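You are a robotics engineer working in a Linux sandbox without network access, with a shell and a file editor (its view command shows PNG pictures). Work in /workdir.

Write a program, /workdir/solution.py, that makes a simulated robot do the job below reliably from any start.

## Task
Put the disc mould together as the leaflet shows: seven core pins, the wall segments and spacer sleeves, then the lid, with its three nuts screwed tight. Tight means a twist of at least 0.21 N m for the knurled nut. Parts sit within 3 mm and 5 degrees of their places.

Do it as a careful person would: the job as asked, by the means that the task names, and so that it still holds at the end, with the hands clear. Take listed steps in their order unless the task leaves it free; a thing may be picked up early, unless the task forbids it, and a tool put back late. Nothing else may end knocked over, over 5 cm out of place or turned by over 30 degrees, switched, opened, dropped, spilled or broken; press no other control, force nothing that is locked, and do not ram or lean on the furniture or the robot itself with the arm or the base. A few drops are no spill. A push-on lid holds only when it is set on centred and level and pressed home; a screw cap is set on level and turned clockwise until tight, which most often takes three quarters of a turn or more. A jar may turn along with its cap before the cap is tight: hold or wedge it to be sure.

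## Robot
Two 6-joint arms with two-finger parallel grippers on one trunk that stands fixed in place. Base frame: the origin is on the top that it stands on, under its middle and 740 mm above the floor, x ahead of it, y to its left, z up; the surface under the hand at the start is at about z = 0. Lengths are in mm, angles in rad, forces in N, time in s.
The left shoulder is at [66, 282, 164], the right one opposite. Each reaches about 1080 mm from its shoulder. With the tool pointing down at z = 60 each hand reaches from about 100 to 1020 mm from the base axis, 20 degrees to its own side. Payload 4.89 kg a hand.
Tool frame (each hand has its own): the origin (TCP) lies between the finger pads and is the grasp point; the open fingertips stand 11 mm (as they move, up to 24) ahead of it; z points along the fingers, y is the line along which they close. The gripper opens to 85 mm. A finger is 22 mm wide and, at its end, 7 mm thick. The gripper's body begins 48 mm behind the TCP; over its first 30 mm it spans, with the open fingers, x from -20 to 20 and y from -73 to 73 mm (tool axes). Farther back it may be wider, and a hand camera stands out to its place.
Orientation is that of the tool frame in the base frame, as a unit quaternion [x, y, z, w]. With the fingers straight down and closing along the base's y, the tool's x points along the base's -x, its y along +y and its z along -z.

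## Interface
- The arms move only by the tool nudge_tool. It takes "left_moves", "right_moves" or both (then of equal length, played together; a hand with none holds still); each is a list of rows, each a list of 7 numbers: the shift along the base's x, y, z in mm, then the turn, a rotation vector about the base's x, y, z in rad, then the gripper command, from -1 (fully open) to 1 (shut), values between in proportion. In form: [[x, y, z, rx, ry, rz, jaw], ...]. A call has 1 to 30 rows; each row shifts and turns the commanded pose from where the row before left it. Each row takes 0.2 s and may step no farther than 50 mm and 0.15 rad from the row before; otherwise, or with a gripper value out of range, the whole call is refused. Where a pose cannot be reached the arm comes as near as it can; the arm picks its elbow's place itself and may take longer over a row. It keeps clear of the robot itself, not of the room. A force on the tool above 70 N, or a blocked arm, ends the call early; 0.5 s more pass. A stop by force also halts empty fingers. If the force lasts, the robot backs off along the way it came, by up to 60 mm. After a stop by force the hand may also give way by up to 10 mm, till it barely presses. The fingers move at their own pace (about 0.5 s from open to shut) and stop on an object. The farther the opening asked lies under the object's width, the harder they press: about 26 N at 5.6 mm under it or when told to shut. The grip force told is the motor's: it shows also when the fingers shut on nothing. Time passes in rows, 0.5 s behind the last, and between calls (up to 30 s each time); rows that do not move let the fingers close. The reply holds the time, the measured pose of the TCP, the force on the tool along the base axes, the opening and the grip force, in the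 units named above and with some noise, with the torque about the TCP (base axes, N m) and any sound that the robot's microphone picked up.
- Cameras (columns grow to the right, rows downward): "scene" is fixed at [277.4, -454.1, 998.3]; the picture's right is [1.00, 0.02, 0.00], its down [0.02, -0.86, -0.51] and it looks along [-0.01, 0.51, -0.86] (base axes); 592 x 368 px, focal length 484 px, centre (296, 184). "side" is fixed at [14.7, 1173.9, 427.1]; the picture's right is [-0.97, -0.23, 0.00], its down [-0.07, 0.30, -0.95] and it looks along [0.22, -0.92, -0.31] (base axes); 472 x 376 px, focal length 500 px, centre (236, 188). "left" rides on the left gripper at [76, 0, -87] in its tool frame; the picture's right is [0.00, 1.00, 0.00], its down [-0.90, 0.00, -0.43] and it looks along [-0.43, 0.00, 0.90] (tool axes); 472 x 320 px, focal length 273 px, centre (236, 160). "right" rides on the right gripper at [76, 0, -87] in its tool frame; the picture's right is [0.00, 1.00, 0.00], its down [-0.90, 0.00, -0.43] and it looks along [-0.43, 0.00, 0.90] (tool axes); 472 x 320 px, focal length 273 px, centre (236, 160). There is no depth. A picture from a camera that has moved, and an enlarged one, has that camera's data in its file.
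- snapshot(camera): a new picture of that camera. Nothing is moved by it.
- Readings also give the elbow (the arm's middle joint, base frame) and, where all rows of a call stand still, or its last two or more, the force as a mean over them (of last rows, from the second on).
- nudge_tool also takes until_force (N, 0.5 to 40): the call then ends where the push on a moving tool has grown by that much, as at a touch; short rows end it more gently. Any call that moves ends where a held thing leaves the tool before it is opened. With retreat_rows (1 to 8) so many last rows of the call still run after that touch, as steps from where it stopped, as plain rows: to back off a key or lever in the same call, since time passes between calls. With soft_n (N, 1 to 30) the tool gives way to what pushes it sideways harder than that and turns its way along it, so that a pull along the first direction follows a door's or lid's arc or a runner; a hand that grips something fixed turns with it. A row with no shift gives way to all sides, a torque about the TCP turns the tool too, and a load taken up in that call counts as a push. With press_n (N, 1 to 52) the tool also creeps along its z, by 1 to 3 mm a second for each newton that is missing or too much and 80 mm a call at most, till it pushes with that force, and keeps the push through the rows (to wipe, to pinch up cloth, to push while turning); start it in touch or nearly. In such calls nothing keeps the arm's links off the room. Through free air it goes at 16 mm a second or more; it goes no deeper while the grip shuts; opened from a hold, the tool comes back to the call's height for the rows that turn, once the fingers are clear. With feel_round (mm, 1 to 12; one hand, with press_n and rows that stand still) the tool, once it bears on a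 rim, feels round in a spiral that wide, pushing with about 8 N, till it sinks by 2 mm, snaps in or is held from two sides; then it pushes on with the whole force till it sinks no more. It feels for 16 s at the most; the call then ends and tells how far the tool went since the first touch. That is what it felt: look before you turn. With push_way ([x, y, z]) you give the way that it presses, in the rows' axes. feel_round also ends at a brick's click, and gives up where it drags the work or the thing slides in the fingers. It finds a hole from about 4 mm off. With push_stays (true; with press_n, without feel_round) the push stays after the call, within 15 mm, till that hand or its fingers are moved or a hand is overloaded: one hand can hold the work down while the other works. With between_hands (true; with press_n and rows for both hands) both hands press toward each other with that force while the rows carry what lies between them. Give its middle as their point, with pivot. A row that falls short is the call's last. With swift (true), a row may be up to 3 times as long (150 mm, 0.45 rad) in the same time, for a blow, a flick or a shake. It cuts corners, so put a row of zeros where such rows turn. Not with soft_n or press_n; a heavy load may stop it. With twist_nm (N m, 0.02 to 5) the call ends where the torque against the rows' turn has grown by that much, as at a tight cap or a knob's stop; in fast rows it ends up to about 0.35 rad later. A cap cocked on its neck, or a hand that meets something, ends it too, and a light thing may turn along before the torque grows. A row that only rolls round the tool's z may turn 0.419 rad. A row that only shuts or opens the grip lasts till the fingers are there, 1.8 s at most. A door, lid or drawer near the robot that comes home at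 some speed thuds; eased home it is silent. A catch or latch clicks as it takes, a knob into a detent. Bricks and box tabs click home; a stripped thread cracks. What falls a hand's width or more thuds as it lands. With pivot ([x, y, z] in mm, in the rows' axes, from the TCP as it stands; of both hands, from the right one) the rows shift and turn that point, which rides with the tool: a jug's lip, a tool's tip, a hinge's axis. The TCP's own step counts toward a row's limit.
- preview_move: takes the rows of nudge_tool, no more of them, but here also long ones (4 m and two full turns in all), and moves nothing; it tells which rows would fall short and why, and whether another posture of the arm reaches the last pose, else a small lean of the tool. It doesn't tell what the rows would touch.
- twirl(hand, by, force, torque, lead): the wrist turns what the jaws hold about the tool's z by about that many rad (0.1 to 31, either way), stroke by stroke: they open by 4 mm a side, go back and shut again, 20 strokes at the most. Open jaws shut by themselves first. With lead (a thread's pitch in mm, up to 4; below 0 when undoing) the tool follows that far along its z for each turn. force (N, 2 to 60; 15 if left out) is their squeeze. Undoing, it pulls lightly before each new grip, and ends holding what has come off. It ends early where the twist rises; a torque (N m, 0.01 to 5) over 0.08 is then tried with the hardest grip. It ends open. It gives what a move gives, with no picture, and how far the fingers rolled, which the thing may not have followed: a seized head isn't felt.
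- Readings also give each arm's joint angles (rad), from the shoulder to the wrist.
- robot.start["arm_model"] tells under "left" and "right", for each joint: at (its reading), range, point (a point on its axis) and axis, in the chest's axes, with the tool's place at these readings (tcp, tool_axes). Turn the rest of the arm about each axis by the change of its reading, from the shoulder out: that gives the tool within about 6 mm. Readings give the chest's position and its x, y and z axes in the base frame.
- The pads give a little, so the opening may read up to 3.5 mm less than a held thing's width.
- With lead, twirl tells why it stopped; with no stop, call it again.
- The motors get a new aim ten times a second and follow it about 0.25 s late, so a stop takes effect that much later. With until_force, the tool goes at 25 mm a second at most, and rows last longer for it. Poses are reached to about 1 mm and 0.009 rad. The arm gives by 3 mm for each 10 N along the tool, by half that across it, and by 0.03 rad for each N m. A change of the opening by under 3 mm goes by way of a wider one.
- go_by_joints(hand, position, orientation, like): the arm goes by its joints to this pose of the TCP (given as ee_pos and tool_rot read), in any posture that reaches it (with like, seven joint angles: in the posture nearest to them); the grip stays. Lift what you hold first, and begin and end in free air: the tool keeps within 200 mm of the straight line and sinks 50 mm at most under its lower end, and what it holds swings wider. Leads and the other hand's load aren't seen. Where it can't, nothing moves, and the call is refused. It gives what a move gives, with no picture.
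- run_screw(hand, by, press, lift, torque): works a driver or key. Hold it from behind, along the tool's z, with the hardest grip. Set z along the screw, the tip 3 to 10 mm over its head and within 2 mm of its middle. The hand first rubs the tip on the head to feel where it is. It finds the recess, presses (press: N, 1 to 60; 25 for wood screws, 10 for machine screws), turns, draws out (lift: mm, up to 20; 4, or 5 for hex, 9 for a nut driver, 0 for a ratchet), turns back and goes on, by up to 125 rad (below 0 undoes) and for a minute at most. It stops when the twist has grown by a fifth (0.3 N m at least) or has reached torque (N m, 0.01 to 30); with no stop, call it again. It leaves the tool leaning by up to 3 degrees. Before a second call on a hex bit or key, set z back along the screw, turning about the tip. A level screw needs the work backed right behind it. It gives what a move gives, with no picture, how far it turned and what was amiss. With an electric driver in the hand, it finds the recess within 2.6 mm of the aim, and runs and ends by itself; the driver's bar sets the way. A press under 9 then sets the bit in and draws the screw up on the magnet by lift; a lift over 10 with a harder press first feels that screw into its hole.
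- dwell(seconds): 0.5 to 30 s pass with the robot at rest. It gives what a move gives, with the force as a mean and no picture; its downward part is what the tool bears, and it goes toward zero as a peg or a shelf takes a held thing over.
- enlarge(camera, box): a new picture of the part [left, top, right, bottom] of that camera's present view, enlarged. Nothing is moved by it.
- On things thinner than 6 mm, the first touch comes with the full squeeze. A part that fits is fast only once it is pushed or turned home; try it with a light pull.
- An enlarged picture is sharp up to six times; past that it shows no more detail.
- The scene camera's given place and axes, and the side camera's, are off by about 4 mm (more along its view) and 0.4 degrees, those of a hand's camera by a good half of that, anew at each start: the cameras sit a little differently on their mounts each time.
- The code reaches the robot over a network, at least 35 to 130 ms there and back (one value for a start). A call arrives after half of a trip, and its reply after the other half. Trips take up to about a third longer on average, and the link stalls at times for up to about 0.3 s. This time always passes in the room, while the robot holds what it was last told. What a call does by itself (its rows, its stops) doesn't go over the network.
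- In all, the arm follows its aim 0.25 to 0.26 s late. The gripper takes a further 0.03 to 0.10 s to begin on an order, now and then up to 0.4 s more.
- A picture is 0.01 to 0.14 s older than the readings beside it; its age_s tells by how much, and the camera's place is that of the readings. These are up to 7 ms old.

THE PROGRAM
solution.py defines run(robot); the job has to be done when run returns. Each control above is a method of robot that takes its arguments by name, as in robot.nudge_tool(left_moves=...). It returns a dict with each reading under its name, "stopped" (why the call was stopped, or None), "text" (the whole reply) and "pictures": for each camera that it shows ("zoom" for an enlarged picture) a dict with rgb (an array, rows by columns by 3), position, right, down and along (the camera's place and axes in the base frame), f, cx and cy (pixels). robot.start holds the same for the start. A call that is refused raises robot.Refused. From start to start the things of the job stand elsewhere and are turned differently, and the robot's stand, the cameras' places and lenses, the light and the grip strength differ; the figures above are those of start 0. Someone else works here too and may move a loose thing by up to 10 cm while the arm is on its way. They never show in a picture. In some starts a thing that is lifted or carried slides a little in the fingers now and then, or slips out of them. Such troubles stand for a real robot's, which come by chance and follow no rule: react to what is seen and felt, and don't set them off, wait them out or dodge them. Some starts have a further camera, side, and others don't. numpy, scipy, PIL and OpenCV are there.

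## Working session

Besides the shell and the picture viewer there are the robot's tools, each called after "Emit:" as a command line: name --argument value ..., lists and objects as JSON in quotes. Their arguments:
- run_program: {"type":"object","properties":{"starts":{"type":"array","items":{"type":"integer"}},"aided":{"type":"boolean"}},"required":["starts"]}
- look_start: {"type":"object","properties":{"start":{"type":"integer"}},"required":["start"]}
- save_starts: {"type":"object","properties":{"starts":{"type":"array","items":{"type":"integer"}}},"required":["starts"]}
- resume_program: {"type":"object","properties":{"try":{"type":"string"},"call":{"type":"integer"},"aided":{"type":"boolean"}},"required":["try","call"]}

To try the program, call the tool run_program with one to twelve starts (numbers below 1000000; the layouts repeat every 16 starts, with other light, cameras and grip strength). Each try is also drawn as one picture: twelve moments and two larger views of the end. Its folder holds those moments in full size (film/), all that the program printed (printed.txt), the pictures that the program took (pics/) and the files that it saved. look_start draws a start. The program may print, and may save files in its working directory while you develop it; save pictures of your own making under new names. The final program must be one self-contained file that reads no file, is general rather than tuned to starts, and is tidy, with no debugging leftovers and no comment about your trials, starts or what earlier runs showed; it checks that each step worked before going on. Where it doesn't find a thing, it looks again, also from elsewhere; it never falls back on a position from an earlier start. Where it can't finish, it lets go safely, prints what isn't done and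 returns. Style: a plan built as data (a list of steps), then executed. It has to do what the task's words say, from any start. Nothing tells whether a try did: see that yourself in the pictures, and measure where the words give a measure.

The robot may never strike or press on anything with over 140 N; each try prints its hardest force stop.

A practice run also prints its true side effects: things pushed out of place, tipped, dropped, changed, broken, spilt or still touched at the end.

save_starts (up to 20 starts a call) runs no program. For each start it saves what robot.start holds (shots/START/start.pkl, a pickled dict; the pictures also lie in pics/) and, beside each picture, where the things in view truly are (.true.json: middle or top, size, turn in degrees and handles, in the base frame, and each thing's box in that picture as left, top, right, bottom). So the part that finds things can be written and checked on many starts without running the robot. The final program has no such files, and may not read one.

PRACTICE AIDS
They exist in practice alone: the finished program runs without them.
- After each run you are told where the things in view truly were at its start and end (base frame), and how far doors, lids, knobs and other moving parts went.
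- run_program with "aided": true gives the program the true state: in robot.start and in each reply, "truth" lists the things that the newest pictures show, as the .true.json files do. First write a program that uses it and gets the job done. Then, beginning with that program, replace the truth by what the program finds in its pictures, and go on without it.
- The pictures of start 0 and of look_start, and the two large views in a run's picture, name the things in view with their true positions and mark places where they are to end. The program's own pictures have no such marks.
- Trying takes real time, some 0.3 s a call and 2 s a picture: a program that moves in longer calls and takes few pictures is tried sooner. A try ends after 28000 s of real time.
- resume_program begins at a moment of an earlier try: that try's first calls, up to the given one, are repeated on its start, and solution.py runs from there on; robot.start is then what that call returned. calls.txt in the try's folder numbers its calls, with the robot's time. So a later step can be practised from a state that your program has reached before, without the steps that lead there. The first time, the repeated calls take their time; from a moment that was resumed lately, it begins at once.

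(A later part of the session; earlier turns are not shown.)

```bash
cd /workdir && cat src/00_head.py src/10_kin.py src/20_room.py src/25_view.py
```

```text
"""Assemble the disc mould: core pins, wall segments, spacer sleeves, lid, knurled nuts.

Lengths are in mm and angles in rad; a pose is a 4 x 4 matrix in the base frame.
A part's own frame has its origin in the middle of its foot and z along its axis;
for a wall segment the origin is the centre of its arc and x points to its middle.
"""
from contextlib import suppress
from dataclasses import dataclass, field, replace
from functools import cached_property, lru_cache
from itertools import islice

import cv2
import numpy as np
from scipy import fft
from scipy.optimize import least_squares
from scipy.spatial.transform import Rotation

DEG = np.pi / 180
UP = np.array([0.0, 0.0, 1.0])

# The mould's base, in a frame whose x points from its middle to a stud.
PLATE_R, PLATE_TOP = 130.0, 14.0
DISC_R, DISC_TOP = 74.2, 26.3
RING_R, RING_TOP = (91.0, 97.0), 22.0
HOLE_PITCH, HOLE_R, HOLE_FLOOR = 38.0, 7.4, 4.0
HOLE_ANGLES = np.arange(30, 390, 60) * DEG
STUD_PITCH, STUD_R, STUD_TOP = 113.0, 4.0, 74.0
STUD_ANGLES = np.array([0, 120, 240]) * DEG
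BOLT_PITCH, BOLT_TOP = 115.0, 19.0

# The parts.
PIN_R, PIN_LENGTH, PIN_FLAT_R, PIN_TAPER = 5.9, 54.0, 3.9, 4.0
WALL_R, WALL_HEIGHT, WALL_HALF_ARC = (76.0, 90.0), 36.0, 59.3 * DEG
SLEEVE_R, SLEEVE_HEIGHT, SLEEVE_BORE_R = 9.8, 36.0, 5.4
LID_R, LID_THICK, EAR_R, EAR_HOLE_R, LID_HOLE_R = 89.7, 6.0, 13.5, 5.1, 6.8
KNOB_R, KNOB_TOP = 18.5, 38.0
NUT_R, NUT_HEIGHT, NUT_BORE_R, NUT_LEAD = 15.3, 16.0, 4.6, 1.25
NUT_COLLAR_R, NUT_COLLAR_HEIGHT = 9.0, 6.0
GRIP_WIDTH = {"pin": 12.0, "segment": 15.0, "sleeve": 20.0, "lid": 37.3, "nut": 30.2}
LID_SEAT = PLATE_TOP + WALL_HEIGHT
NUT_SEAT = LID_SEAT + LID_THICK
NUT_ON_THREAD = 64.5

# The pin rack and the leaflet's stand.
RACK_HALF, RACK_TOP, RACK_PITCH, RACK_FLOOR = (135.0, 19.5), 20.0, 38.0, 5.0
RACK_TABS = (157.0, 11.0)
LEAFLET_HALF_WIDTH, LEAFLET_DEPTH, LEAFLET_TOP = 211.0, 193.0, 265.0


class Trouble(Exception):
    """Something did not go as planned; the step may be tried again."""


class NoWay(Trouble):
    """The arm cannot get there; nothing has moved."""


class Dropped(Trouble):
    """The held part has left the fingers."""


# ---------------------------------------------------------------- geometry

def pose(position=(0, 0, 0), rotation=np.eye(3)):
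    T = np.eye(4)
    T[:3, :3], T[:3, 3] = rotation, position
    return T


def turn(vector):
    return Rotation.from_rotvec(vector).as_matrix()


def flat_pose(x, y, z=0.0, yaw=0.0):
    return pose((x, y, z), turn(UP * yaw))


def shifted(T, offset):
    return pose(T[:3, 3] + offset, T[:3, :3])


def inverse(T):
    return pose(-T[:3, :3].T @ T[:3, 3], T[:3, :3].T)


def apply(T, points):
    return np.asarray(points, float) @ T[:3, :3].T + T[:3, 3]


def apply_to_spheres(T, spheres):
    return np.c_[apply(T, spheres[:, :3]), spheres[:, 3]]


def spheres_at(points, radius):
    return np.c_[points, np.full(len(points), radius)]


def between(A, B, share):
    return pose(A[:3, 3] + share * (B[:3, 3] - A[:3, 3]), turn(share * turn_between(A, B)) @ A[:3, :3])


def turn_between(A, B):
    """The rotation vector, in base axes, that takes pose A's axes to pose B's."""
    return Rotation.from_matrix(B[:3, :3] @ A[:3, :3].T).as_rotvec()


def yaw_of(T):
    return np.arctan2(T[1, 0], T[0, 0])


def tilt_of(T):
    return np.arccos(np.clip(T[2, 2], -1, 1))


def wrap(angle, period=2 * np.pi):
    return (angle + period / 2) % period - period / 2


def polar(radius, angle, z=0.0):
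    angle = np.asarray(angle, float)
    return np.stack(np.broadcast_arrays(radius * np.cos(angle), radius * np.sin(angle), z), -1)


def around(count):
    return np.arange(count) * 2 * np.pi / count


def length(vectors):
    return np.linalg.norm(vectors, axis=-1)


def unit(vectors):
    return vectors / np.maximum(length(vectors), 1e-9)[..., None]


def grid(xs, ys, zs):
    return np.stack(np.meshgrid(xs, ys, zs, indexing="ij"), -1).reshape(-1, 3)


def tool_down(yaw=0.0, lean=0.0):
    """Tool axes with the fingers down; a positive lean points them away from the camera."""
    return turn(UP * yaw) @ turn((0, -lean, 0)) @ np.diag([-1.0, 1.0, -1.0])


def from_outside(*gaps):
    """Signed distance to a solid, from the signed distances to its mutually square faces."""
    gaps = np.stack(np.broadcast_arrays(*gaps), -1)
    return length(np.maximum(gaps, 0)) + np.minimum(gaps.max(-1), 0)


def to_cylinder(p, radius, foot, top, centre=(0.0, 0.0)):
    across = np.hypot(p[..., 0] - centre[0], p[..., 1] - centre[1])
    return from_outside(across - radius, np.maximum(foot - p[..., 2], p[..., 2] - top))


def to_box(p, low, high):
    return from_outside(*(np.maximum(low[i] - p[..., i], p[..., i] - high[i]) for i in range(3)))


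def to_capsule(p, start, end, radius):
    axis = end - start
    share = np.clip((p - start) @ axis / max(axis @ axis, 1e-9), 0, 1)
    return length(p - start - share[..., None] * axis) - radius


# ---------------------------------------------------------------- the robot's shape

UPPER_ARM, FOREARM, WRIST_LINK, WRIST_TO_TCP = 425.0, 392.0, 100.0, 242.0
SHOULDER_OFFSET, ELBOW_OFFSET, WRIST_OFFSET = 138.0, 7.0, 134.0
FULL_OPENING = 85.0
BEARING_LIMIT, ROLL_LIMIT = 166 * DEG, 170 * DEG
CAMERA_MOUNT = pose((75.55, 0, -87.6), np.array([[0, -0.9022, -0.4313], [1, 0, 0], [0, -0.4313, 0.9022]]))
HAND_CAPSULES = [((0, 0, -170), (0, 0, -80), 50.0), ((0, -45, -45), (0, 45, -45), 35.0),
                 ((0, -42, 0), (0, 42, 0), 20.0), ((0, 0, -110), (81, 0, -98), 30.0)]
TRUNK = [(np.array([0.0, 0.0, 0.0]), np.array([0.0, 0.0, 30.0]), 48.0),
         (np.array([25.0, 0.0, 90.0]), np.array([-100.0, 0.0, 90.0]), 38.0),
         (np.array([-10.0, 0.0, 100.0]), np.array([-150.0, 0.0, 850.0]), 25.0)]


def finger_reach(opening):
    """How far the fingertips stand ahead of the TCP."""
    return 24 - 57 + np.sqrt(57 ** 2 - (opening / 2 - 6) ** 2)


@lru_cache(maxsize=None)
def hand_spheres(opening):
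    """Gripper and camera as spheres in the tool frame: rows of x, y, z, radius."""
    half, tip = opening / 2, finger_reach(opening)
    groups = []
    for side in (-1, 1):
        groups += [(grid([-9, 0, 9], side * (half + np.array([2, 5])), tip - np.array([2, 9, 16, 26, 36])), 2),
                   (grid([-7, 7], [side * (half + 9)], [tip - 22, tip - 30]), 5),
                   (grid([-7, 7], [side * (half + 14)], [tip - 40]), 7),
                   (grid([-9, 9], [side * (half + 20)], [tip - 54]), 11),
                   (grid([-8, 8], [side * (37 + half * 0.55)], [-68, -85]), 13)]
    groups += [(grid([0], [-18, 18], [-68]), 20),
               (grid([0], [0], [-105, -135, -165]), 44),
               (grid([-38], [-9, 9], [-95, -116]), 17),
               (grid([55], [0], [-112]), 18),
               (grid([81], [-9, 9], [-98]), 22)]
    return np.vstack([spheres_at(points, radius) for points, radius in groups])


class Kinematics:
    """Closed-form model of one arm in its elbow-up posture.

    A stance is (bearing of the arm's plane, radius of the wrist in it, height of the TCP,
    pitch, sideways lean, roll). Straight lines between stances keep within the joints' ranges.
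    """

    def __init__(self, foot, shoulder_height):
        self.foot = np.array([foot[0], foot[1], 0.0])
        self.hub = self.foot + UP * shoulder_height
        self.side = -np.sign(foot[1])

    def stance(self, T):
        axis = T[:3, 2]
        wrist = T[:3, 3] - WRIST_TO_TCP * axis - self.foot
        radius = np.sqrt(max(wrist[0] ** 2 + wrist[1] ** 2 - WRIST_OFFSET ** 2, 0.0))
        bearing = wrap(np.arctan2(wrist[1], wrist[0]) - np.arctan2(self.side * WRIST_OFFSET, radius))
        outward, sideways = polar(1, [bearing, bearing + np.pi / 2])
        pitch = np.arctan2(axis @ outward, -axis[2])
        lean = np.arcsin(np.clip(axis @ sideways, -1, 1))
        back = -np.cos(pitch) * outward - np.sin(pitch) * UP
        roll = np.arctan2(np.cross(axis, back) @ T[:3, 0], back @ T[:3, 0])
        return np.array([bearing, radius, T[2, 3], pitch, lean, roll])

    def tool(self, stance):
        bearing, radius, height, pitch, lean, roll = stance
        outward, sideways = polar(1, [bearing, bearing + np.pi / 2])
        back = -np.cos(pitch) * outward - np.sin(pitch) * UP
        axis = np.cos(lean) * (np.sin(pitch) * outward - np.cos(pitch) * UP) + np.sin(lean) * sideways
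        x = np.cos(roll) * back + np.sin(roll) * np.cross(axis, back)
        position = self.foot + radius * outward + self.side * WRIST_OFFSET * sideways + WRIST_TO_TCP * axis
        position[2] = height
        return pose(position, np.array([x, np.cross(axis, x), axis]).T)

    def links(self, T, strict=True):
        """Capsules from the foot to the flange; if strict, None where the joints cannot take the pose."""
        bearing, radius, _, pitch, _, roll = self.stance(T)
        outward, sideways = polar(1, [bearing, bearing + np.pi / 2])
        sideways = sideways * self.side
        wrist = T[:3, 3] - WRIST_TO_TCP * T[:3, 2]
        knuckle = wrist - WRIST_LINK * (np.cos(pitch) * outward + np.sin(pitch) * UP)
        out, rise = (knuckle - self.hub) @ outward, knuckle[2] - self.hub[2]
        span = np.hypot(out, rise)
        bend = (UPPER_ARM ** 2 + span ** 2 - FOREARM ** 2) / (2 * UPPER_ARM * span)
        slope = np.arctan2(rise, out) + np.arccos(np.clip(bend, -1, 1))
        if strict and not (abs(bearing) < BEARING_LIMIT and abs(roll) < ROLL_LIMIT and radius > 60
                           and 130 < span < UPPER_ARM + FOREARM - 8 and -15 * DEG < slope < 178 * DEG):
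            return None
        shoulder = self.hub + SHOULDER_OFFSET * sideways
        elbow = self.hub + UPPER_ARM * (np.cos(slope) * outward + np.sin(slope) * UP)
        forearm_end = knuckle - (WRIST_OFFSET - ELBOW_OFFSET) * sideways
        return [(self.foot, self.foot + 10 * UP, 76.0),
                (self.foot, self.hub + 15 * UP, 62.0),
                (self.hub, shoulder + 15 * sideways, 62.0),
                (shoulder, elbow + SHOULDER_OFFSET * sideways, 56.0),
                (elbow + (SHOULDER_OFFSET + 15) * sideways, elbow, 62.0),
                (elbow + ELBOW_OFFSET * sideways, forearm_end, 42.0),
                (forearm_end - 15 * sideways, knuckle, 44.0),
                (knuckle - 0.15 * (wrist - knuckle), wrist, 44.0),
                (wrist - 15 * T[:3, 2], wrist + 70 * T[:3, 2], 44.0)]


def capsule_spheres(capsules, count=5):
    return np.vstack([spheres_at(np.linspace(a, b, count), radius) for a, b, radius in capsules])


def to_capsules(p, capsules):
    return np.min([to_capsule(p, *capsule) for capsule in capsules], axis=0)


def own_clearance(links, held):
    """The least gap between the outer end of an arm (spheres `held`) and its own inner links."""
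    wrist = capsule_spheres(links[6:], 3)
    outer = np.vstack([held, wrist])
    return min((to_capsules(outer[:, :3], links[:4]) - outer[:, 3]).min(),
               (to_capsule(held[:, :3], *links[5]) - held[:, 3]).min())



# ---------------------------------------------------------------- the things on the bench

def to_pin(p):
    return to_cylinder(p, PIN_R, 0, PIN_LENGTH)


def to_sleeve(p):
    return to_cylinder(p, SLEEVE_R, 0, SLEEVE_HEIGHT)


def to_nut(p):
    return np.minimum(to_cylinder(p, NUT_R, NUT_COLLAR_HEIGHT, NUT_HEIGHT), to_cylinder(p, NUT_COLLAR_R, 0, NUT_HEIGHT))


def to_segment(p):
    radius, angle = np.hypot(p[..., 0], p[..., 1]), np.abs(np.arctan2(p[..., 1], p[..., 0]))
    return from_outside(np.maximum(WALL_R[0] - radius, radius - WALL_R[1]),
                        np.maximum(-p[..., 2], p[..., 2] - WALL_HEIGHT),
                        radius * np.sin(np.clip(angle - WALL_HALF_ARC, -np.pi / 2, np.pi / 2)))


def to_lid(p):
    ears = [to_cylinder(p, EAR_R, 0, LID_THICK, polar(radius, angle))
            for angle in STUD_ANGLES for radius in (STUD_PITCH - EAR_R, STUD_PITCH)]
    return np.min(ears + [to_cylinder(p, LID_R, 0, LID_THICK), to_cylinder(p, KNOB_R, 0, KNOB_TOP)], axis=0)


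def to_mould(p):
    studs = [to_cylinder(p, STUD_R, 0, STUD_TOP, polar(STUD_PITCH, angle)) for angle in STUD_ANGLES]
    bolts = [to_cylinder(p, 9, 0, BOLT_TOP, polar(BOLT_PITCH, angle + 60 * DEG)) for angle in STUD_ANGLES]
    steps = [to_cylinder(p, radius, 0, top)
             for radius, top in ((PLATE_R, PLATE_TOP), (RING_R[1], RING_TOP), (DISC_R, DISC_TOP))]
    return np.min(studs + bolts + steps, axis=0)


def to_rack(p):
    tabs = to_box(p, (-RACK_TABS[0], -RACK_TABS[1], 0), (*RACK_TABS, 8))
    return np.minimum(tabs, to_box(p, (-RACK_HALF[0], -RACK_HALF[1], 0), (*RACK_HALF, RACK_TOP)))


def to_leaflet(p):
    """The leaning board and all under it; the origin is the middle of its front edge, x points back."""
    slope = p @ unit(np.array([-LEAFLET_TOP, 0, LEAFLET_DEPTH])) - 6
    return np.maximum(slope, to_box(p, (-6, -LEAFLET_HALF_WIDTH, 0), (LEAFLET_DEPTH, LEAFLET_HALF_WIDTH, LEAFLET_TOP)))


def to_unseen(p):
    """Stands for whatever may be on the bench until it has been looked at."""
    return p[..., 2] - LEAFLET_TOP


# For each kind: the signed distance to it, and how far it extends from its origin.
SOLIDS = {"pin": (to_pin, 55), "sleeve": (to_sleeve, 38), "nut": (to_nut, 23), "segment": (to_segment, 97),
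          "lid": (to_lid, 128), "mould": (to_mould, 140), "rack": (to_rack, 160), "leaflet": (to_leaflet, 390),
          "unseen": (to_unseen, np.inf)}

# Spheres that stand for a part while it is carried.
BULK = {"pin": spheres_at(grid([0], [0], np.linspace(6, 48, 5)), PIN_R),
        "sleeve": spheres_at(grid([0], [0], [10, 18, 26]), SLEEVE_R),
        "nut": spheres_at(polar(8, around(6), 8), 8),
        "segment": spheres_at(np.vstack([polar(83, np.linspace(-55, 55, 13) * DEG, z) for z in (7, 29)]), 7),
        "lid": spheres_at(np.vstack([polar(radius, around(count), 4)
                                     for radius, count in ((40, 8), (86, 24), (105, 3), (122, 3))]), 4)}


@dataclass(eq=False)
class Thing:
    kind: str
    pose: np.ndarray
    placed: bool = False

    @property
    def grip_point(self):
        """A point inside the thing, near its middle."""
        return apply(self.pose, {"segment": (83, 0, 18), "pin": (0, 0, 27), "sleeve": (0, 0, 18)}.get(self.kind, (0, 0, 5)))

    def distance(self, points):
        return SOLIDS[self.kind][0](apply(inverse(self.pose), points))


@dataclass
class Room:
    wall: float
    things: list = field(default_factory=list)
    bench: np.ndarray = None

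    def without(self, *things):
        return Room(self.wall, [thing for thing in self.things if thing not in things], self.bench)

    def all(self, kind):
        return [thing for thing in self.things if thing.kind == kind]

    def loose(self, kind):
        return [thing for thing in self.all(kind) if not thing.placed]

    def to_things(self, points, horizon=120.0):
        gap = np.full(len(points), horizon)
        for thing in self.things:
            near = length(points - thing.pose[:3, 3]) < SOLIDS[thing.kind][1] + horizon
            if near.any():
                gap[near] = np.minimum(gap[near], thing.distance(points[near]))
        return gap

    def gaps(self, spheres):
        """The free space around each sphere: to the things, the bench and the wall behind it."""
        points = spheres[:, :3]
        return np.min([self.to_things(points), points[:, 2], self.wall - points[:, 0]], axis=0) - spheres[:, 3]


# ---------------------------------------------------------------- pictures

FAINT_EDGE = 0.05
BENCH_COLOUR = np.float32([88, 112, 86])
BALL = 1.06 * unit(np.delete(grid(*[(-1.0, 0.0, 1.0)] * 3), 13, axis=0))


def camera_pose(picture):
    axes = np.array([picture["right"], picture["down"], picture["along"]], float).T
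    return pose(picture["position"], Rotation.from_matrix(axes).as_matrix())


@dataclass(eq=False)
class View:
    """A picture, its camera's pose, and where the robot stood when it was taken."""
    picture: dict
    camera: np.ndarray
    tool: np.ndarray = None
    opening: float = FULL_OPENING
    robot: list = ()

    @property
    def size(self):
        return np.array(self.picture["rgb"].shape[1::-1])

    @cached_property
    def lens(self):
        f, cx, cy = (self.picture[key] for key in ("f", "cx", "cy"))
        return np.array([[f, 0, cx - 0.5], [0, f, cy - 0.5], [0, 0, 1]])

    def project(self, points, camera=None):
        """Column and row of points; those behind the camera land far outside the picture."""
        local = apply(inverse(self.camera if camera is None else camera), points)
        return self.lens[:2, 2] + self.lens[0, 0] * local[..., :2] / np.maximum(local[..., 2:], 1e-3)

    def on_level(self, pixels, height):
        """Where the rays through these pixels meet a level plane."""
        offset = (pixels - self.lens[:2, 2]) / self.lens[0, 0]
        rays = np.concatenate([offset, np.ones_like(offset[..., :1])], -1) @ self.camera[:3, :3].T
        return self.camera[:3, 3] + rays * (height - self.camera[2, 3]) / np.minimum(rays[..., 2:], -1e-6)

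    def box_around(self, points):
        """A box of the picture's own proportions that holds the points, for enlarging."""
        pixels = np.clip(self.project(points), 0, self.size)
        low, high = pixels.min(0), pixels.max(0)
        extent = np.round(self.size * np.clip(((high - low + 6) / self.size).max(), 1 / 6, 1))
        corner = np.round(np.clip((low + high - extent) / 2, 0, self.size - extent))
        return [int(value) for value in np.r_[corner, corner + extent]]

    def shows(self, points, margin=2):
        pixels = self.project(points)
        return ((pixels > margin) & (pixels < self.size - 1 - margin)).all(-1)

    def cover(self, mask, spheres):
        """Mark the convex hull of these spheres in a mask."""
        points = (spheres[:, None, :3] + spheres[:, None, 3:] * BALL).reshape(-1, 3)
        points = points[apply(inverse(self.camera), points)[:, 2] > 10]
        if len(points) > 2:
            cv2.fillConvexPoly(mask, cv2.convexHull(np.clip(self.project(points), -3e4, 3e4).astype(np.int32)), 1)

    @cached_property
    def robot_mask(self):
        """The pixels that the robot itself may fill."""
        mask = np.zeros(self.size[::-1], np.uint8)
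        hand = hand_spheres(round(self.opening))
        for side in (-1, 1):
            finger = hand[(side * hand[:, 1] > 0) & (hand[:, 2] > -60)]
            for piece in (finger[finger[:, 3] < 6], finger[finger[:, 3] > 2]):
                self.cover(mask, apply_to_spheres(self.tool, piece + (0, 0, 0, 1)))
        for start, end, radius in self.robot:
            self.cover(mask, spheres_at(np.linspace(start, end, 8), radius + 3))
        return mask

    def things_mask(self, things):
        """The pixels that these things may fill."""
        mask = np.zeros(self.size[::-1], np.uint8)
        for thing in things:
            points, spacing = filling(thing.kind)
            points = apply(thing.pose, points)
            points = points[self.shows(points, 0)]
            if len(points):
                spots = np.zeros_like(mask)
                spots[tuple(np.round(self.project(points)).astype(int).T[::-1])] = 1
                spread = int(spacing * self.picture["f"] / length(points - self.camera[:3, 3]).min()) + 1
                mask |= cv2.dilate(spots, cv2.getStructuringElement(cv2.MORPH_ELLIPSE, (2 * spread + 1,) * 2))
        return mask

    @cached_property
    def gradients(self):
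        """The colour gradient at each pixel, as a tensor (xx, xy, yy)."""
        shade = cv2.GaussianBlur(np.log(np.float32(self.picture["rgb"]) + 25), (0, 0), 0.9)
        dy, dx = np.gradient(shade, axis=(0, 1))
        return np.dstack([(dx * dx).sum(-1), (dx * dy).sum(-1), (dy * dy).sum(-1)])

    @cached_property
    def colours(self):
        """For each colour class, how well each pixel fits it, from 0 to 1."""
        rgb = np.float32(self.picture["rgb"])
        tint = greenness(rgb)
        gain = BENCH_COLOUR / np.maximum(np.median(rgb[tint >= min(0.6 * np.percentile(tint, 95), tint.max())], axis=0), 1)
        rgb *= gain + (gain[1] - gain) * ramp(rgb.min(-1, keepdims=True), 200, 250)
        red, green, blue = np.moveaxis(rgb, -1, 0)
        total, light = rgb.sum(-1) + 30, rgb.max(-1)
        bench = ramp(greenness(rgb), 0.012, 0.04)
        warm = ramp((red - blue) / total, 0.05, 0.1) * ramp((red - green) / total, -0.04, -0.015)
        crimson = ramp((red - 1.5 * green) / total, 0.0, 0.08)
        nearby = np.float32(cv2.medianBlur(np.uint8(np.minimum(light, 255)), 45))
        classes = {"bench": bench * (1 - warm), "warm": warm * (1 - crimson), "red": crimson,
                   "pale": (1 - bench) * (1 - warm) * ramp(light, 75, 110),
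                   "dark": ramp(light / (nearby + 1), 0.8, 0.55)}
        return {**classes, **{"not " + name: 1 - fit for name, fit in classes.items()}}


def ramp(value, zero, one):
    return np.clip((value - zero) / (one - zero), 0, 1)


@lru_cache(maxsize=None)
def filling(kind):
    """Points that fill the skin of a solid, and their spacing."""
    solid, extent = SOLIDS[kind]
    spacing = max(3.0, extent / 40)
    marks = np.arange(-extent, extent, spacing)
    points = grid(marks, marks, marks[marks >= 0])
    return points[np.abs(solid(points)) < 0.6 * spacing], spacing


def greenness(rgb):
    red, green, blue = np.moveaxis(cv2.GaussianBlur(np.float32(rgb), (0, 0), 0.6), -1, 0)
    return (green - np.maximum(red, blue)) / (red + green + blue + 30)


def find_wall(picture):
    """The wall stands where the green bench top ends."""
    view = View(picture, camera_pose(picture))
    green = greenness(picture["rgb"])
    mask = cv2.erode((green > 0.4 * np.percentile(green, 90)).astype(np.uint8), np.ones((3, 3)))
    _, labels, stats, _ = cv2.connectedComponentsWithStats(mask)
    bench = labels == 1 + stats[1:, cv2.CC_STAT_AREA].argmax()
    return np.percentile(view.on_level(np.argwhere(bench)[:, ::-1], 0)[:, 0], 99.7)
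```

```bash
cd /workdir && cat src/30_arm.py src/40_find.py
```

```text
# ---------------------------------------------------------------- moving an arm

ROW_SHIFT, ROW_TURN, ROWS_A_CALL = 46.0, 0.138, 30
TRAVEL_GAP = 25.0
BODY_GAP = 7.0                                  # more than the fingers need
OWN_GAP, OTHER_GAP, TRUNK_GAP = 18.0, 22.0, 4.0  # nearer than this the robot refuses to go


def row_size(A, B):
    return max(length(B[:3, 3] - A[:3, 3]) / ROW_SHIFT, length(turn_between(A, B)) / ROW_TURN)


def eased(leg, pace=1.0):
    """Poses for the rows along leg(share), as runs that each start and end gently."""
    shares = np.linspace(0, 1, 25)
    poses = [leg(share) for share in shares]
    covered = np.cumsum([0] + [row_size(A, B) + 1e-9 for A, B in zip(poses, poses[1:])])
    marks = np.linspace(0, covered[-1], int(covered[-1] / (23 * pace)) + 2)
    runs = []
    for start, end in zip(marks, marks[1:]):
        steps = np.zeros(0)
        while steps.sum() < end - start:
            rank = np.arange(len(steps) + 1)
            steps = np.minimum(0.15 + 0.25 * np.minimum(rank, rank[::-1]), pace)
        reached = start + np.cumsum(steps) * (end - start) / steps.sum()
        runs.append([leg(share) for share in np.interp(reached, covered, shares)])
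    return runs


class Arm:
    """One arm with its gripper. `aim` mirrors the robot's commanded pose, `pose` is the measured one."""

    def __init__(self, robot, name, room):
        self.robot, self.name, self.room = robot, name, room
        self.kinematics = Kinematics(robot.start["arm_model"][name]["point"][0], robot.start["chest position"][2])
        self.other = None
        self.held, self.in_hand = None, None
        self.opening = FULL_OPENING
        self.camera_fix = np.eye(4)
        self.reading_error = np.eye(4)
        self.read(robot.start)
        self.aim = self.pose

    def read(self, reply):
        self.pose = pose(reply[f"{self.name}_ee_pos"], Rotation.from_quat(reply[f"{self.name}_tool_rot"]).as_matrix())
        self.force = np.array(reply[f"{self.name}_contact_force"])
        self.width = reply[f"{self.name}_width"]

    # ---- what is in the way

    def outline(self, T=None):
        """The whole arm as capsules."""
        T = self.aim if T is None else T
        hand = [(apply(T, a), apply(T, b), radius) for a, b, radius in HAND_CAPSULES]
        return self.kinematics.links(T, strict=False) + hand

    def robot_gap(self, T, hand, other_at=None):
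        """The free space between this arm and the rest of the robot, beyond what the robot insists on."""
        links = self.kinematics.links(T)
        if links is None:
            return -np.inf
        moving = np.vstack([hand, capsule_spheres(links[2:])])
        return min(own_clearance(links, hand) - OWN_GAP,
                   (to_capsules(moving[:, :3], TRUNK) - moving[:, 3]).min() - TRUNK_GAP,
                   (to_capsules(moving[:, :3], self.other.outline(other_at)) - moving[:, 3]).min() - OTHER_GAP)

    def room_gap(self, T, opening, room):
        """The free space between the hand and wrist and the room."""
        links = self.kinematics.links(T)
        if links is None:
            return -np.inf
        spheres = np.vstack([apply_to_spheres(T, hand_spheres(opening)), capsule_spheres(links[5:])])
        return (room.gaps(spheres) - BODY_GAP * (spheres[:, 3] > 12)).min()

    def travel_gap(self, T):
        opening = round(self.width)
        load = apply_to_spheres(T @ self.in_hand, BULK[self.held.kind]) if self.held else np.zeros((0, 4))
        hand = np.vstack([apply_to_spheres(T, hand_spheres(opening)), load])
        return min(self.robot_gap(T, hand), self.room_gap(T, opening, self.room), self.room.gaps(load).min(initial=np.inf))

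    # ---- finding a way

    def leg(self, a, b):
        return lambda share: self.kinematics.tool(a + share * (b - a))

    def detours(self, start, goal):
        """Lists of stances to pass through, the plain ones first."""
        def moved(stance, radius=np.inf, height=-np.inf):
            return np.r_[stance[0], min(stance[1], radius), max(stance[2], height), stance[3:]]

        yield []
        for radius in (np.inf, 560, 450):
            for height in (110, 135, 160, 200, 260, 330, 400):
                yield [moved(start, height=height), moved(goal, height=height)]
                yield [moved(start, radius, height), moved(goal, radius, height)]
        dice = np.random.default_rng(0)
        for _ in range(150):
            ends = [end + dice.normal(size=6) * (0.15, 70, 0, 0.15, 0.15, 0.3) for end in (start, goal)]
            yield [moved(end, dice.uniform(450, 900), dice.uniform(100, 420)) for end in ends]

    def find_way(self, goal):
        """Legs from the aim to the goal that keep clear; near their ends they may be as close as the ends are."""
        ends = [(T, self.travel_gap(T) - 2) for T in (self.aim, goal)]
        first, last = self.kinematics.stance(self.aim), self.kinematics.stance(goal)

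        def clear(T):
            return self.travel_gap(T) >= min([TRAVEL_GAP] + [gap + 5 * row_size(T, end) for end, gap in ends])

        refusals = 0
        for stances in self.detours(first, last) if np.isfinite(ends[1][1]) else ():
            stances = [first, *stances, last]
            legs = [self.leg(a, b) for a, b in zip(stances, stances[1:]) if np.abs(a - b).max() > 1e-6]
            poses = [leg(share) for leg in legs for share in np.linspace(0, 1, int(2.5 * row_size(leg(0), leg(1))) + 3)]
            if all(clear(T) for offset in (4, 0, 2, 6, 1, 3, 5, 7) for T in poses[offset::8]):
                if not poses or self.reaches(poses[::-(len(poses) // 25 + 1)][::-1]):
                    return legs
                refusals += 1
                if refusals > 3:
                    break
        raise NoWay(f"no clear way for the {self.name} arm")

    def rows(self, poses):
        jaw = 1 - 2 * self.opening / FULL_OPENING
        return {f"{self.name}_moves": [[*map(float, np.r_[B[:3, 3] - A[:3, 3], turn_between(A, B)]), jaw]
                                       for A, B in zip([self.aim, *poses], poses)]}

    def reaches(self, poses):
        """Ask the robot whether it can go through these poses."""
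        return "fall short" not in self.robot.preview_move(**self.rows(poses))["text"]

    # ---- moving

    def send(self, poses, **options):
        """Run one call through these poses; True if a touch that was asked for ended it."""
        reply = self.robot.nudge_tool(**self.rows(poses), **options)
        self.read(reply)
        stopped = reply["stopped"] or ""
        self.aim = self.pose if stopped or "press_n" in options else poses[-1]
        touched = "as much as was asked" in stopped or "feel_round" in options
        if self.held and ("left the tool" in stopped or self.width < GRIP_WIDTH[self.held.kind] - 6):
            raise Dropped(f"a {self.held.kind} slipped out of the {self.name} hand")
        if stopped and not touched and "left the tool" not in stopped:
            raise Trouble(f"the {self.name} arm was stopped: {stopped}")
        return touched

    def follow(self, legs, pace=1.0):
        poses = []
        for run in (run for leg in legs for run in eased(leg, pace)):
            if len(poses) + len(run) > ROWS_A_CALL:
                self.send(poses)
                poses = []
            poses = poses + run
        if poses:
            self.send(poses)
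        if length(self.pose[:3, 3] - self.aim[:3, 3]) > 8 or length(turn_between(self.pose, self.aim)) > 0.06:
            raise Trouble(f"the {self.name} arm fell short")

    def travel(self, goal):
        self.follow(self.find_way(goal))

    def slide(self, goal, pace=0.5):
        """Go in a straight line."""
        start = self.aim
        self.follow([lambda share: between(start, goal, share)], pace)

    @property
    def tool(self):
        """The tool's measured pose, in the terms of the last picture."""
        return inverse(self.reading_error) @ self.pose

    def corrected(self, T):
        """The aim that should bring the tool to a nearby pose T, given how far it is off its aim now."""
        return self.aim @ inverse(self.tool) @ T

    def creep(self, goal, force, step=5.0):
        """Go slowly in a straight line; True if a touch ended it."""
        count = int(np.clip(np.ceil(length(goal[:3, 3] - self.aim[:3, 3]) / step), 1, ROWS_A_CALL))
        return self.send([between(self.aim, goal, (i + 1) / count) for i in range(count)], until_force=force)

    def feel_in(self, force):
        """Feel round for the opening under the held part, and press the part down into it."""
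        self.send([self.aim] * 2, press_n=force, feel_round=5, push_way=[0, 0, -1])

    def set_opening(self, opening):
        if opening != self.opening:
            self.opening = opening
            self.send([self.aim])

    # ---- looking

    def view(self, points=None):
        """A picture from the hand's camera, enlarged on the given points if there are any."""
        camera = self.robot.start["pictures"][self.name]
        if points is None:
            picture = self.robot.snapshot(camera=self.name)["pictures"][self.name]
        else:
            whole = View(camera, self.pose @ CAMERA_MOUNT @ self.camera_fix)
            picture = self.robot.enlarge(camera=self.name, box=whole.box_around(points))["pictures"]["zoom"]
        tool = camera_pose(picture) @ inverse(CAMERA_MOUNT)
        self.reading_error = self.pose @ inverse(tool)
        return View(picture, camera_pose(picture) @ self.camera_fix, tool, self.width,
                    self.outline()[:-len(HAND_CAPSULES)] + self.other.outline() + TRUNK)

    def viewpoint(self, target, distance, roll, lean=0.0, off_axis=25 * DEG):
        """A pose from which the camera sees a point, `off_axis` from the fingers' direction."""
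        bearing = self.kinematics.stance(pose(target, tool_down()))[0]
        axes = tool_down(bearing - roll, lean)
        ahead = CAMERA_MOUNT[:3, 3] + distance * np.array([-np.sin(off_axis), 0, np.cos(off_axis)])
        return pose(target - axes @ ahead, axes)


# ---------------------------------------------------------------- finding things on the bench

CELL = 3.0
MAP_XS, MAP_YS = np.arange(-120, 840, CELL), np.arange(-960, 960, CELL)
INSIDE = (-np.inf, 0)


def to_bolts(p):
    return np.min([to_cylinder(p, 6, 0, BOLT_TOP, polar(BOLT_PITCH, a + 60 * DEG)) for a in STUD_ANGLES], axis=0)


def to_leaflet_foot(p):
    return to_box(p, (0, -LEAFLET_HALF_WIDTH, 0), (25, LEAFLET_HALF_WIDTH, 9))


def to_leaflet_front(p):
    return np.maximum(to_leaflet_foot(p) - 20, p[..., 0] - 15) * (to_leaflet_foot(p) > 2)


@dataclass(eq=False)
class Look:
    """How a thing looks from above. Each layer names a colour, a height, a solid, and the
    range of distances from that solid's section at that height where the colour is expected."""
    kind: str
    layers: list
    yaws: tuple = (0.0,)
    rest: np.ndarray = field(default_factory=pose)


def degrees(stop, step):
    return np.arange(0, stop, step) * DEG


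LOOKS = [
    Look("leaflet", [("pale", 3, to_leaflet_foot, INSIDE), ("bench", 1, to_leaflet_front, INSIDE)],
         degrees(91, 2) - 45 * DEG),
    Look("mould", [("pale", DISC_TOP, to_mould, INSIDE), ("not bench", PLATE_TOP, to_mould, INSIDE),
                   ("bench", PLATE_TOP, to_mould, (3, 15)), ("pale", BOLT_TOP, to_bolts, INSIDE)], degrees(120, 3)),
    Look("rack", [("warm", RACK_TOP, to_rack, INSIDE), ("not warm", RACK_TOP, to_rack, (2, 10)),
                  ("bench", RACK_TOP, to_rack, (10, 25))], degrees(180, 2)),
    Look("lid", [("red", KNOB_TOP, to_lid, INSIDE), ("pale", LID_THICK, to_lid, INSIDE),
                 ("bench", LID_THICK, to_lid, (2, 12))], degrees(120, 3)),
    Look("segment", [("pale", WALL_HEIGHT, to_segment, INSIDE), ("not pale", WALL_HEIGHT, to_segment, (3, 12))],
         degrees(360, 3)),
    Look("nut", [("warm", NUT_HEIGHT, to_nut, INSIDE), ("not bench", NUT_HEIGHT, to_nut, INSIDE),
                 ("bench", NUT_HEIGHT, to_nut, (5, 13))]),
    Look("sleeve", [("not bench", 34, to_sleeve, INSIDE), ("dark", 26, to_sleeve, INSIDE), ("dark", 8, to_sleeve, INSIDE),
                    ("not dark", 19, to_sleeve, (7, 15)), ("bench", 19, to_sleeve, (8, 25))]),
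]


@lru_cache(maxsize=None)
def kernels(look):
    """The cells of each layer of a look, at yaw 0."""
    reach = int(min(SOLIDS[look.kind][1], 230) / CELL) + 8
    marks = np.arange(-reach, reach + 1) * CELL
    result = []
    for _, height, solid, (near, far) in look.layers:
        distance = solid(apply(inverse(look.rest), grid(marks, marks, [height - 0.5])))
        result.append(np.float32((near < distance) & (distance < far)).reshape(len(marks), -1))
    return result


class Maps:
    """What a set of views shows on level planes over the bench, leaving out the robot and known things."""

    def __init__(self, views, known=()):
        self.views = views
        self.free = [np.float32(1 - (view.robot_mask | view.things_mask(known))) for view in views]
        self.layers = {}

    def flatten(self, view, image, height):
        cell_to_base = np.array([[0, CELL, MAP_XS[0]], [CELL, 0, MAP_YS[0]], [0, 0, height], [0, 0, 1]])
        to_camera = inverse(view.camera)[:3] @ cell_to_base
        flat = cv2.warpPerspective(image, view.lens @ to_camera, (len(MAP_YS), len(MAP_XS)),
                                   flags=cv2.INTER_LINEAR | cv2.WARP_INVERSE_MAP)
        depth = to_camera[2, 0] * np.arange(len(MAP_YS)) + to_camera[2, 1] * np.arange(len(MAP_XS))[:, None]
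        return flat * (depth + to_camera[2, 2] > 0)

    def layer(self, colour, height):
        if (colour, height) not in self.layers:
            pairs = list(zip(self.views, self.free))
            total = sum(self.flatten(view, np.float32(view.colours[colour]) * free, height) for view, free in pairs)
            count = sum(self.flatten(view, free, height) for view, free in pairs)
            unseen = 0.5 if colour in ("bench", "not pale", "not warm", "not dark") else 0.1
            self.layers[colour, height] = (total + 0.05 * unseen) / (count + 0.05)
        return self.layers[colour, height]

    def bench(self):
        """The lowest and highest x and y of the bench top."""
        green = cv2.morphologyEx(np.uint8(self.layer("bench", 0) > 0.6), cv2.MORPH_OPEN, np.ones((7, 7)))
        return np.percentile(np.argwhere(green), [0.1, 99.9], axis=0) * CELL + (MAP_XS[0], MAP_YS[0])

    def scores(self, look):
        """For each cell, the best fit of a look there (0 to 1) and its yaw."""
        shape = (len(MAP_XS), len(MAP_YS))
        spectra = [fft.rfft2(np.float32(self.layer(colour, height))) for colour, height, *_ in look.layers]
        best, best_yaw = np.zeros((2, *shape))
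        for yaw in look.yaws:
            score = 1.0
            for spectrum, kernel in zip(spectra, kernels(look)):
                reach = len(kernel) // 2
                kernel = cv2.warpAffine(kernel, cv2.getRotationMatrix2D((reach, reach), yaw / DEG, 1), kernel.shape)
                fit = fft.irfft2(spectrum * np.conj(fft.rfft2(kernel / kernel.sum(), shape)), shape)
                score = score * np.roll(fit, (reach, reach), (0, 1))
            best_yaw[score > best] = yaw
            best = np.maximum(best, score)
        return best ** (1 / len(look.layers)), best_yaw

    def find(self, kind, count, bench):
        """The best separate matches of a kind on the bench, as (score, thing)."""
        found = []
        for look in (look for look in LOOKS if look.kind == kind):
            score, yaw = self.scores(look)
            for i, j in np.argwhere((score == cv2.dilate(score, np.ones((7, 7)))) & (score > 0.3)):
                thing = Thing(kind, flat_pose(MAP_XS[i], MAP_YS[j], 0, yaw[i, j]) @ look.rest)
                if np.min((thing.grip_point[:2] - bench[0], bench[1] - thing.grip_point[:2])) > 22:
                    found.append((score[i, j], thing))
        kept = []
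        for score, thing in sorted(found, key=lambda match: -match[0]):
            if len(kept) < count and all(other.distance(thing.grip_point) > 8 for _, other in kept):
                kept.append((score, thing))
        return kept
```

```bash
cd /workdir && cat src/50_fit.py src/60_grasp.py
```

```text
# ---------------------------------------------------------------- measuring things by their edges

def rim(radius, z, faces, centre=(0, 0, 0), half_arc=np.pi):
    """Edge samples on a circle; `faces` are the (outward, upward) normals of the two faces that meet there.
    Each sample has four rows: its place, the edge's direction and the two normals."""
    count = int(np.clip(radius * half_arc / 1.2, 24, 100 * half_arc / np.pi + 20))
    angles = ((np.arange(count) + 0.5) / count * 2 - 1) * half_arc
    normals = [polar(outward, angles, upward) for outward, upward in faces]
    return np.stack([polar(radius, angles, z) + centre, polar(1, angles + np.pi / 2), *normals], 1)


def straight(start, end, normal, count=12):
    points = np.linspace(start, end, count + 2)[1:-1]
    rows = (points, unit(points[1] - points[0]), normal, normal)
    return np.stack(np.broadcast_arrays(*rows), 1)


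TOP, FOOT, MOUTH = ((0, 1), (1, 0)), ((0, -1), (1, 0)), ((0, 1), (0, 1))
LOWER_END = ((0, -1), (0, -1))
HOLES = [np.zeros(3), *polar(HOLE_PITCH, HOLE_ANGLES)]
STUDS = list(polar(STUD_PITCH, STUD_ANGLES))
EDGES = {kind: np.concatenate(edges) for kind, edges in {
    "pin": [rim(PIN_FLAT_R, PIN_LENGTH, MOUTH), rim(PIN_FLAT_R, 0, LOWER_END), rim(PIN_R, PIN_TAPER, ((1, 0), (1, 0)))],
    "sleeve": [rim(SLEEVE_R, SLEEVE_HEIGHT, TOP), rim(SLEEVE_R, 0, FOOT), rim(SLEEVE_BORE_R, SLEEVE_HEIGHT, MOUTH)],
    "nut": [rim(NUT_R - 0.3, NUT_HEIGHT, TOP), rim(NUT_BORE_R, NUT_HEIGHT, MOUTH),
            rim(NUT_R - 0.3, NUT_COLLAR_HEIGHT, FOOT)],
    "segment": [*(rim(radius, WALL_HEIGHT, MOUTH, half_arc=WALL_HALF_ARC) for radius in WALL_R),
                *(straight(*polar(np.array(WALL_R), side * WALL_HALF_ARC, WALL_HEIGHT), UP) for side in (-1, 1))],
    "lid": [rim(LID_R, LID_THICK, MOUTH), *(rim(LID_HOLE_R, LID_THICK, MOUTH, hole) for hole in HOLES[1:]),
            *(rim(EAR_HOLE_R, LID_THICK, MOUTH, stud) for stud in STUDS)],
    "mould": [rim(DISC_R, DISC_TOP, MOUTH), *(rim(HOLE_R, DISC_TOP, MOUTH, hole) for hole in HOLES)],
}.items()}
# A small part's apparent size tells its distance to about this many mm only.
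DEPTH_DOUBT = {"pin": 3.0, "sleeve": 3.0, "nut": 2.0}
FLANKS = {"pin": (PIN_R, PIN_TAPER, PIN_LENGTH - PIN_TAPER), "sleeve": (SLEEVE_R, 0, SLEEVE_HEIGHT)}


def visible_edges(view, kind, T, room):
    """The places and directions, in a thing's own frame, of the edge samples that a view can show."""
    eye = apply(inverse(T), view.camera[:3, 3])
    edges = EDGES[kind]
    if kind in FLANKS:
        radius, foot, top = FLANKS[kind]
        aside = np.arccos(min(radius / np.hypot(*eye[:2]), 1))
        for angle in np.arctan2(eye[1], eye[0]) + np.array([-aside, aside]):
            edges = np.concatenate([edges, straight(polar(radius, angle, foot), polar(radius, angle, top), unit(eye))])
    sight = unit(eye - edges[:, 0])
    facing = np.einsum("ijk,ik->ij", edges[:, 2:], sight).max(1) > 0.05
    on_rays = (edges[:, None, 0] + np.arange(5, 75, 3)[:, None] * sight[:, None]).reshape(-1, 3)
    blocked = np.minimum(SOLIDS[kind][0](on_rays) + 1, room.to_things(apply(T, on_rays), horizon=5))
    points = apply(T, edges[:, 0])
    shown = facing & (blocked.reshape(len(edges), -1).min(1) > 0.3) & view.shows(points, 4)
    columns, rows = np.round(view.project(points[shown])).astype(int).T
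    shown[shown] = view.robot_mask[rows, columns] == 0
    return edges[shown, 0], edges[shown, 1]


def sample(image, pixels):
    return cv2.remap(image, np.float32(pixels), None, cv2.INTER_LINEAR)


def across(tensor, normals):
    """The part of a gradient tensor (xx, xy, yy) that lies along the given directions."""
    x, y = normals[..., 0], normals[..., 1]
    return tensor[..., 0] * x * x + 2 * tensor[..., 1] * x * y + tensor[..., 2] * y * y


class EdgeFit:
    """Fits a thing's edges to pictures. relative(view, change) gives the thing's pose in the camera's
    frame for a list of changes; `spread` is how large each change is expected to be."""

    def __init__(self, kind, views, room, relative, spread):
        self.kind, self.views, self.room, self.relative = kind, views, room, relative
        self.spread = np.array(spread, float)
        self.change = np.zeros(len(spread))
        self.support = 0.0

    def samples(self, view):
        """Visible edge samples with their pixels, their normals in the picture and their pixels per mm."""
        T = view.camera @ self.relative(view, self.change)
        points, directions = visible_edges(view, self.kind, T, self.room)
        pixels = view.project(apply(T, points))
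        along = unit(view.project(apply(T, points + 0.1 * directions)) - pixels)
        return points, pixels, along[:, ::-1] * (1, -1), view.lens[0, 0] / length(apply(T, points) - view.camera[:3, 3])

    def search(self, ranges):
        """Try every combination of the given values of the changes on the first view."""
        view = self.views[0]
        points, _, normals, scale = self.samples(view)
        if len(points) < 10:
            return self
        changes = np.stack(np.meshgrid(*ranges), -1).reshape(-1, len(ranges))
        base = apply(self.relative(view, self.change), points)
        slopes = [(apply(self.relative(view, self.change + step), points) - base) * 1e3 for step in np.eye(len(ranges)) / 1e3]
        local = np.float32(base) + np.tensordot(np.float32(changes), np.float32(slopes), 1)
        tensor = view.gradients / (view.gradients[..., :1] + view.gradients[..., 2:] + FAINT_EDGE ** 2)
        tensor = cv2.GaussianBlur(tensor, (0, 0), 0.4 * scale.mean())
        seen = sample(tensor, view.lens[:2, 2] + view.lens[0, 0] * local[..., :2] / local[..., 2:])
        score = (across(seen, normals) - 0.7 * across(seen, normals[:, ::-1] * (1, -1))).mean(1)
        unlikely = ((changes / np.maximum(self.spread, 1e-6)) ** 2).sum(1)
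        self.change = self.change + changes[np.argmax(score * (1 - 0.02 * np.minimum(unlikely, 12)))]
        return self

    def match(self, view, reach):
        """For each sample, the likeliest edge within `reach` mm of it, and how clear that edge is."""
        points, pixels, normals, scale = self.samples(view)
        if len(points) == 0:
            return points, pixels, normals, scale, scale
        shares = np.linspace(-1, 1, 41)
        offsets = np.maximum(reach * scale, 1.5)[:, None] * shares
        seen = sample(view.gradients, pixels[:, None] + offsets[..., None] * normals[:, None])
        strength = np.sqrt(np.maximum(across(seen, normals[:, None]), 0))
        clear = strength ** 2 / (seen[..., 0] + seen[..., 2] + FAINT_EDGE ** 2)
        peaks = (strength > np.roll(strength, 1, 1)) & (strength >= np.roll(strength, -1, 1)) & (np.abs(shares) < 1)
        best = np.arange(len(points)), np.argmax(peaks * clear * strength ** 0.3 * (1 - 0.6 * shares ** 2), 1)
        return points, pixels + offsets[best][:, None] * normals, normals, scale, (peaks * clear)[best]

    def refine(self, reaches=(1.5, 1.0, 0.6, 0.6)):
        for reach in reaches:
            matches = [self.match(view, reach) for view in self.views]

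            def misses(change):
                return np.concatenate([
                    ((view.project(points, inverse(self.relative(view, change))) - found) * normals).sum(1) / scale
                    for view, (points, found, normals, scale, _) in zip(self.views, matches)])

            clear = np.concatenate([match[-1] for match in matches])
            if len(clear) < 10:
                return self

            def residuals(scaled):
                miss = misses(scaled * self.spread) / (0.3 * reach)
                return np.r_[np.sign(miss) * np.sqrt(clear * np.log1p(miss ** 2)), scaled]

            self.change = least_squares(residuals, self.change / np.maximum(self.spread, 1e-6), max_nfev=15).x * self.spread
            self.support = float(np.mean(clear * (np.abs(misses(self.change)) < 0.5)))
        return self


def changed(change):
    """The pose for a shift and a rotation vector."""
    return pose(change[:3], turn(change[3:6]))


def fit_pose(view, kind, T, room, frame, spread, ranges):
    """A thing's pose as a view shows it, and the share of its edges that bear it out.
    The pose may differ from T by the given shifts and turns, taken in `frame`."""
    sight = unit(Thing(kind, T).grip_point - view.camera[:3, 3])

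    def moved(change):
        return frame @ changed(change) @ inverse(frame) @ T

    def relative(_, change):
        return inverse(view.camera) @ shifted(moved(change), change[6] * sight)

    fit = EdgeFit(kind, [view], room, relative, (*spread, DEPTH_DOUBT.get(kind, 0.5)))
    fit.search((*ranges, 0)).refine()
    return moved(fit.change), fit.support


def span(extent, step):
    return np.arange(-round(extent / step), round(extent / step) + 1) * step


def fit_resting(view, thing, room, slack=12.0):
    """Measure a thing that rests near where it was last seen."""
    turns = thing.kind in ("segment", "lid", "mould") or tilt_of(thing.pose) > 1
    spread = (slack / 2, slack / 2, 0, 0, 0, 3 * DEG * turns)
    ranges = (span(slack, 1), span(slack, 1), 0, 0, 0, span(5 * DEG * turns, DEG))
    return fit_pose(view, thing.kind, thing.pose, room.without(thing), pose(thing.grip_point), spread, ranges)


def fit_camera(views, mould, room):
    """From several views of the bare disc: the error in the camera's mount, the mould's pose, the support."""
    others = room.without(mould)
    singles = [fit_pose(view, "mould", mould.pose, others, mould.pose, (8, 8, 5, 0.01, 0.01, 3 * DEG),
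                        (span(16, 1.5), span(16, 1.5), span(8, 4), 0, 0, span(4.5 * DEG, 1.5 * DEG))) for view in views]
    views, poses = zip(*[(view, T) for view, (T, support) in zip(views, singles) if support > 0.45] or [(views[0], mould.pose)])

    def relative(view, change):
        return inverse(view.camera @ changed(change)) @ mould.pose @ flat_pose(change[6], change[7], 0, change[8])

    fit = EdgeFit("mould", views, others, relative, (4, 4, 4, 0.007, 0.007, 0.007, 10, 10, 0.1))
    points = EDGES["mould"][::10, 0]

    def residuals(scaled):
        gaps = [view.project(points, inverse(relative(view, scaled * fit.spread))) - view.project(apply(T, points))
                for view, T in zip(views, poses)]
        return np.r_[np.ravel(gaps), scaled]

    fit.change = least_squares(residuals, fit.change, loss="soft_l1").x * fit.spread
    fit.refine()
    change = fit.change
    return changed(change), mould.pose @ flat_pose(change[6], change[7], 0, change[8]), fit.support * (len(views) >= 3)


# ---------------------------------------------------------------- choosing grasps

PAD_HALF = 11.0
STANDOFF = 80.0      # the hand looks at a part from this far back
LIFT = 25.0          # a part is lifted straight up by this much before it is carried off
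LEAST_GAP = 1.0
ENOUGH_GAP = 8.0
RELEASE_SLACK = 4.5
FINGER_LEVEL = {"pin": 33.0, "segment": 18.0, "sleeve": 18.0, "lid": 17.0, "nut": 4.0}
LEANS = np.array([0, -15, 15, -30, 30, -45, 45, -60]) * DEG
PARKS = [(155 * DEG, 400), (155 * DEG, 620), (105 * DEG, 400), (50 * DEG, 400)]


@dataclass
class Grasp:
    arm: Arm
    park: tuple
    in_hand: np.ndarray
    opening: float
    cost: float

    def tool(self, part_pose):
        return part_pose @ inverse(self.in_hand)


def backed_off(T, distance):
    return shifted(T, -distance * T[:3, 2])


def park_pose(arm, park):
    bearing, radius = park
    return arm.kinematics.tool([-arm.kinematics.side * bearing, radius, 380, 0, 0, 0])


def ease_cost(gap):
    """Nothing for a roomy fit, more for a tight one, endless for none."""
    return np.inf if gap < 0 else 3 * max(0.0, 1 - gap / ENOUGH_GAP) ** 2


def holds(part):
    """Ways to take a part: (its pose, a point to pinch, the tool's yaw, the fingertips' level, a cost)."""
    T, yaw = part.pose, yaw_of(part.pose)
    level = T[2, 3] + FINGER_LEVEL[part.kind]
    if part.kind == "segment":
        return [(T, apply(T, polar(83, angle)), yaw + angle + way, level, 3 * abs(angle))
                for angle in np.array([-14, 14, -19, 19, -26, 26]) * DEG for way in (-np.pi / 2, np.pi / 2)]
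    return [(T, T[:3, 3], way, level, 0.0) for way in around(24)]


def tool_for(kind, point, yaw, lean, level):
    """The tool's pose with its pads over a point and their lowest corner at a level."""
    axes = tool_down(yaw, lean)
    pad = np.r_[point[:2], level + PAD_HALF * (np.cos(lean) + abs(np.sin(lean)))]
    return pose(pad - (finger_reach(GRIP_WIDTH[kind]) - PAD_HALF) * axes[:, 2], axes)


def pose_cost(arm, park, room, T, opening, rise):
    """How awkward it is to work at T: to come and go along the fingers, and to rise from there."""
    cost, other_at = 0.0, park_pose(arm.other, park)
    for pose_there in (T, backed_off(T, 25), backed_off(T, STANDOFF), shifted(T, UP * rise)):
        hand = apply_to_spheres(pose_there, hand_spheres(opening))
        gap = min(arm.room_gap(pose_there, opening, room) - LEAST_GAP, arm.robot_gap(pose_there, hand, other_at) / 3)
        cost = max(cost, ease_cost(gap))
        if cost == np.inf:
            break
    return cost + 0.1 * abs(arm.kinematics.stance(T)[5])


def hover_height(goal):
    """How far over its goal a part is brought before it is lowered."""
    return STUD_TOP + 14 - goal[2, 3]


def release_opening(kind):
    return round(GRIP_WIDTH[kind] + 2 * RELEASE_SLACK)


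def variants(kind, goal):
    """The poses of a part that all fill the same place."""
    return [goal @ flat_pose(0, 0, 0, yaw) for yaw in around({"segment": 1, "lid": 3}.get(kind, 24))]


def best_goal(arm, park, room, kind, in_hand, goals):
    """The handiest of the goals for a part that lies so in the hand, as (cost, goal)."""
    options = [(np.inf, None)]
    for goal in goals:
        T = goal @ inverse(in_hand)
        if T[2, 2] < -0.3:
            options.append((pose_cost(arm, park, room, T, release_opening(kind), hover_height(goal)), goal))
    return min(options, key=lambda option: option[0])


def plan_grasps(arms, active, room, part, goals):
    """Grasps of a part, the handiest first. With goals, only those that can also set it down at one."""
    others, round_part = room.without(part), part.kind in ("pin", "sleeve", "nut")
    for park in PARKS:
        found = []
        for lean in LEANS:
            lean_cost = (4 if lean < 0 else 6) * abs(lean)
            if sum(grasp.cost < lean_cost for grasp in found) >= 4:
                break
            for arm in arms:
                setting = None
                for T, point, yaw, level, cost in holds(part):
                    tool = tool_for(part.kind, point, yaw, lean, level)
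                    openings = [round(GRIP_WIDTH[part.kind] + 2 * slack) for slack in (9, RELEASE_SLACK)]
                    taking, opening = min((pose_cost(arm, park, room, tool, opening, LIFT) + 0.3 * rank, opening)
                                          for rank, opening in enumerate(openings))
                    if taking == np.inf:
                        continue
                    if not round_part or tilt_of(T) > 1 or setting is None:
                        setting = best_goal(arm, park, others, part.kind, inverse(tool) @ T, goals) if goals else (0.0, None)
                    cost += taking + setting[0] + lean_cost + 0.8 * (arm is not active)
                    if cost < np.inf:
                        found.append(Grasp(arm, park, inverse(tool) @ T, opening, cost))
        yield from sorted(found, key=lambda grasp: grasp.cost)
```

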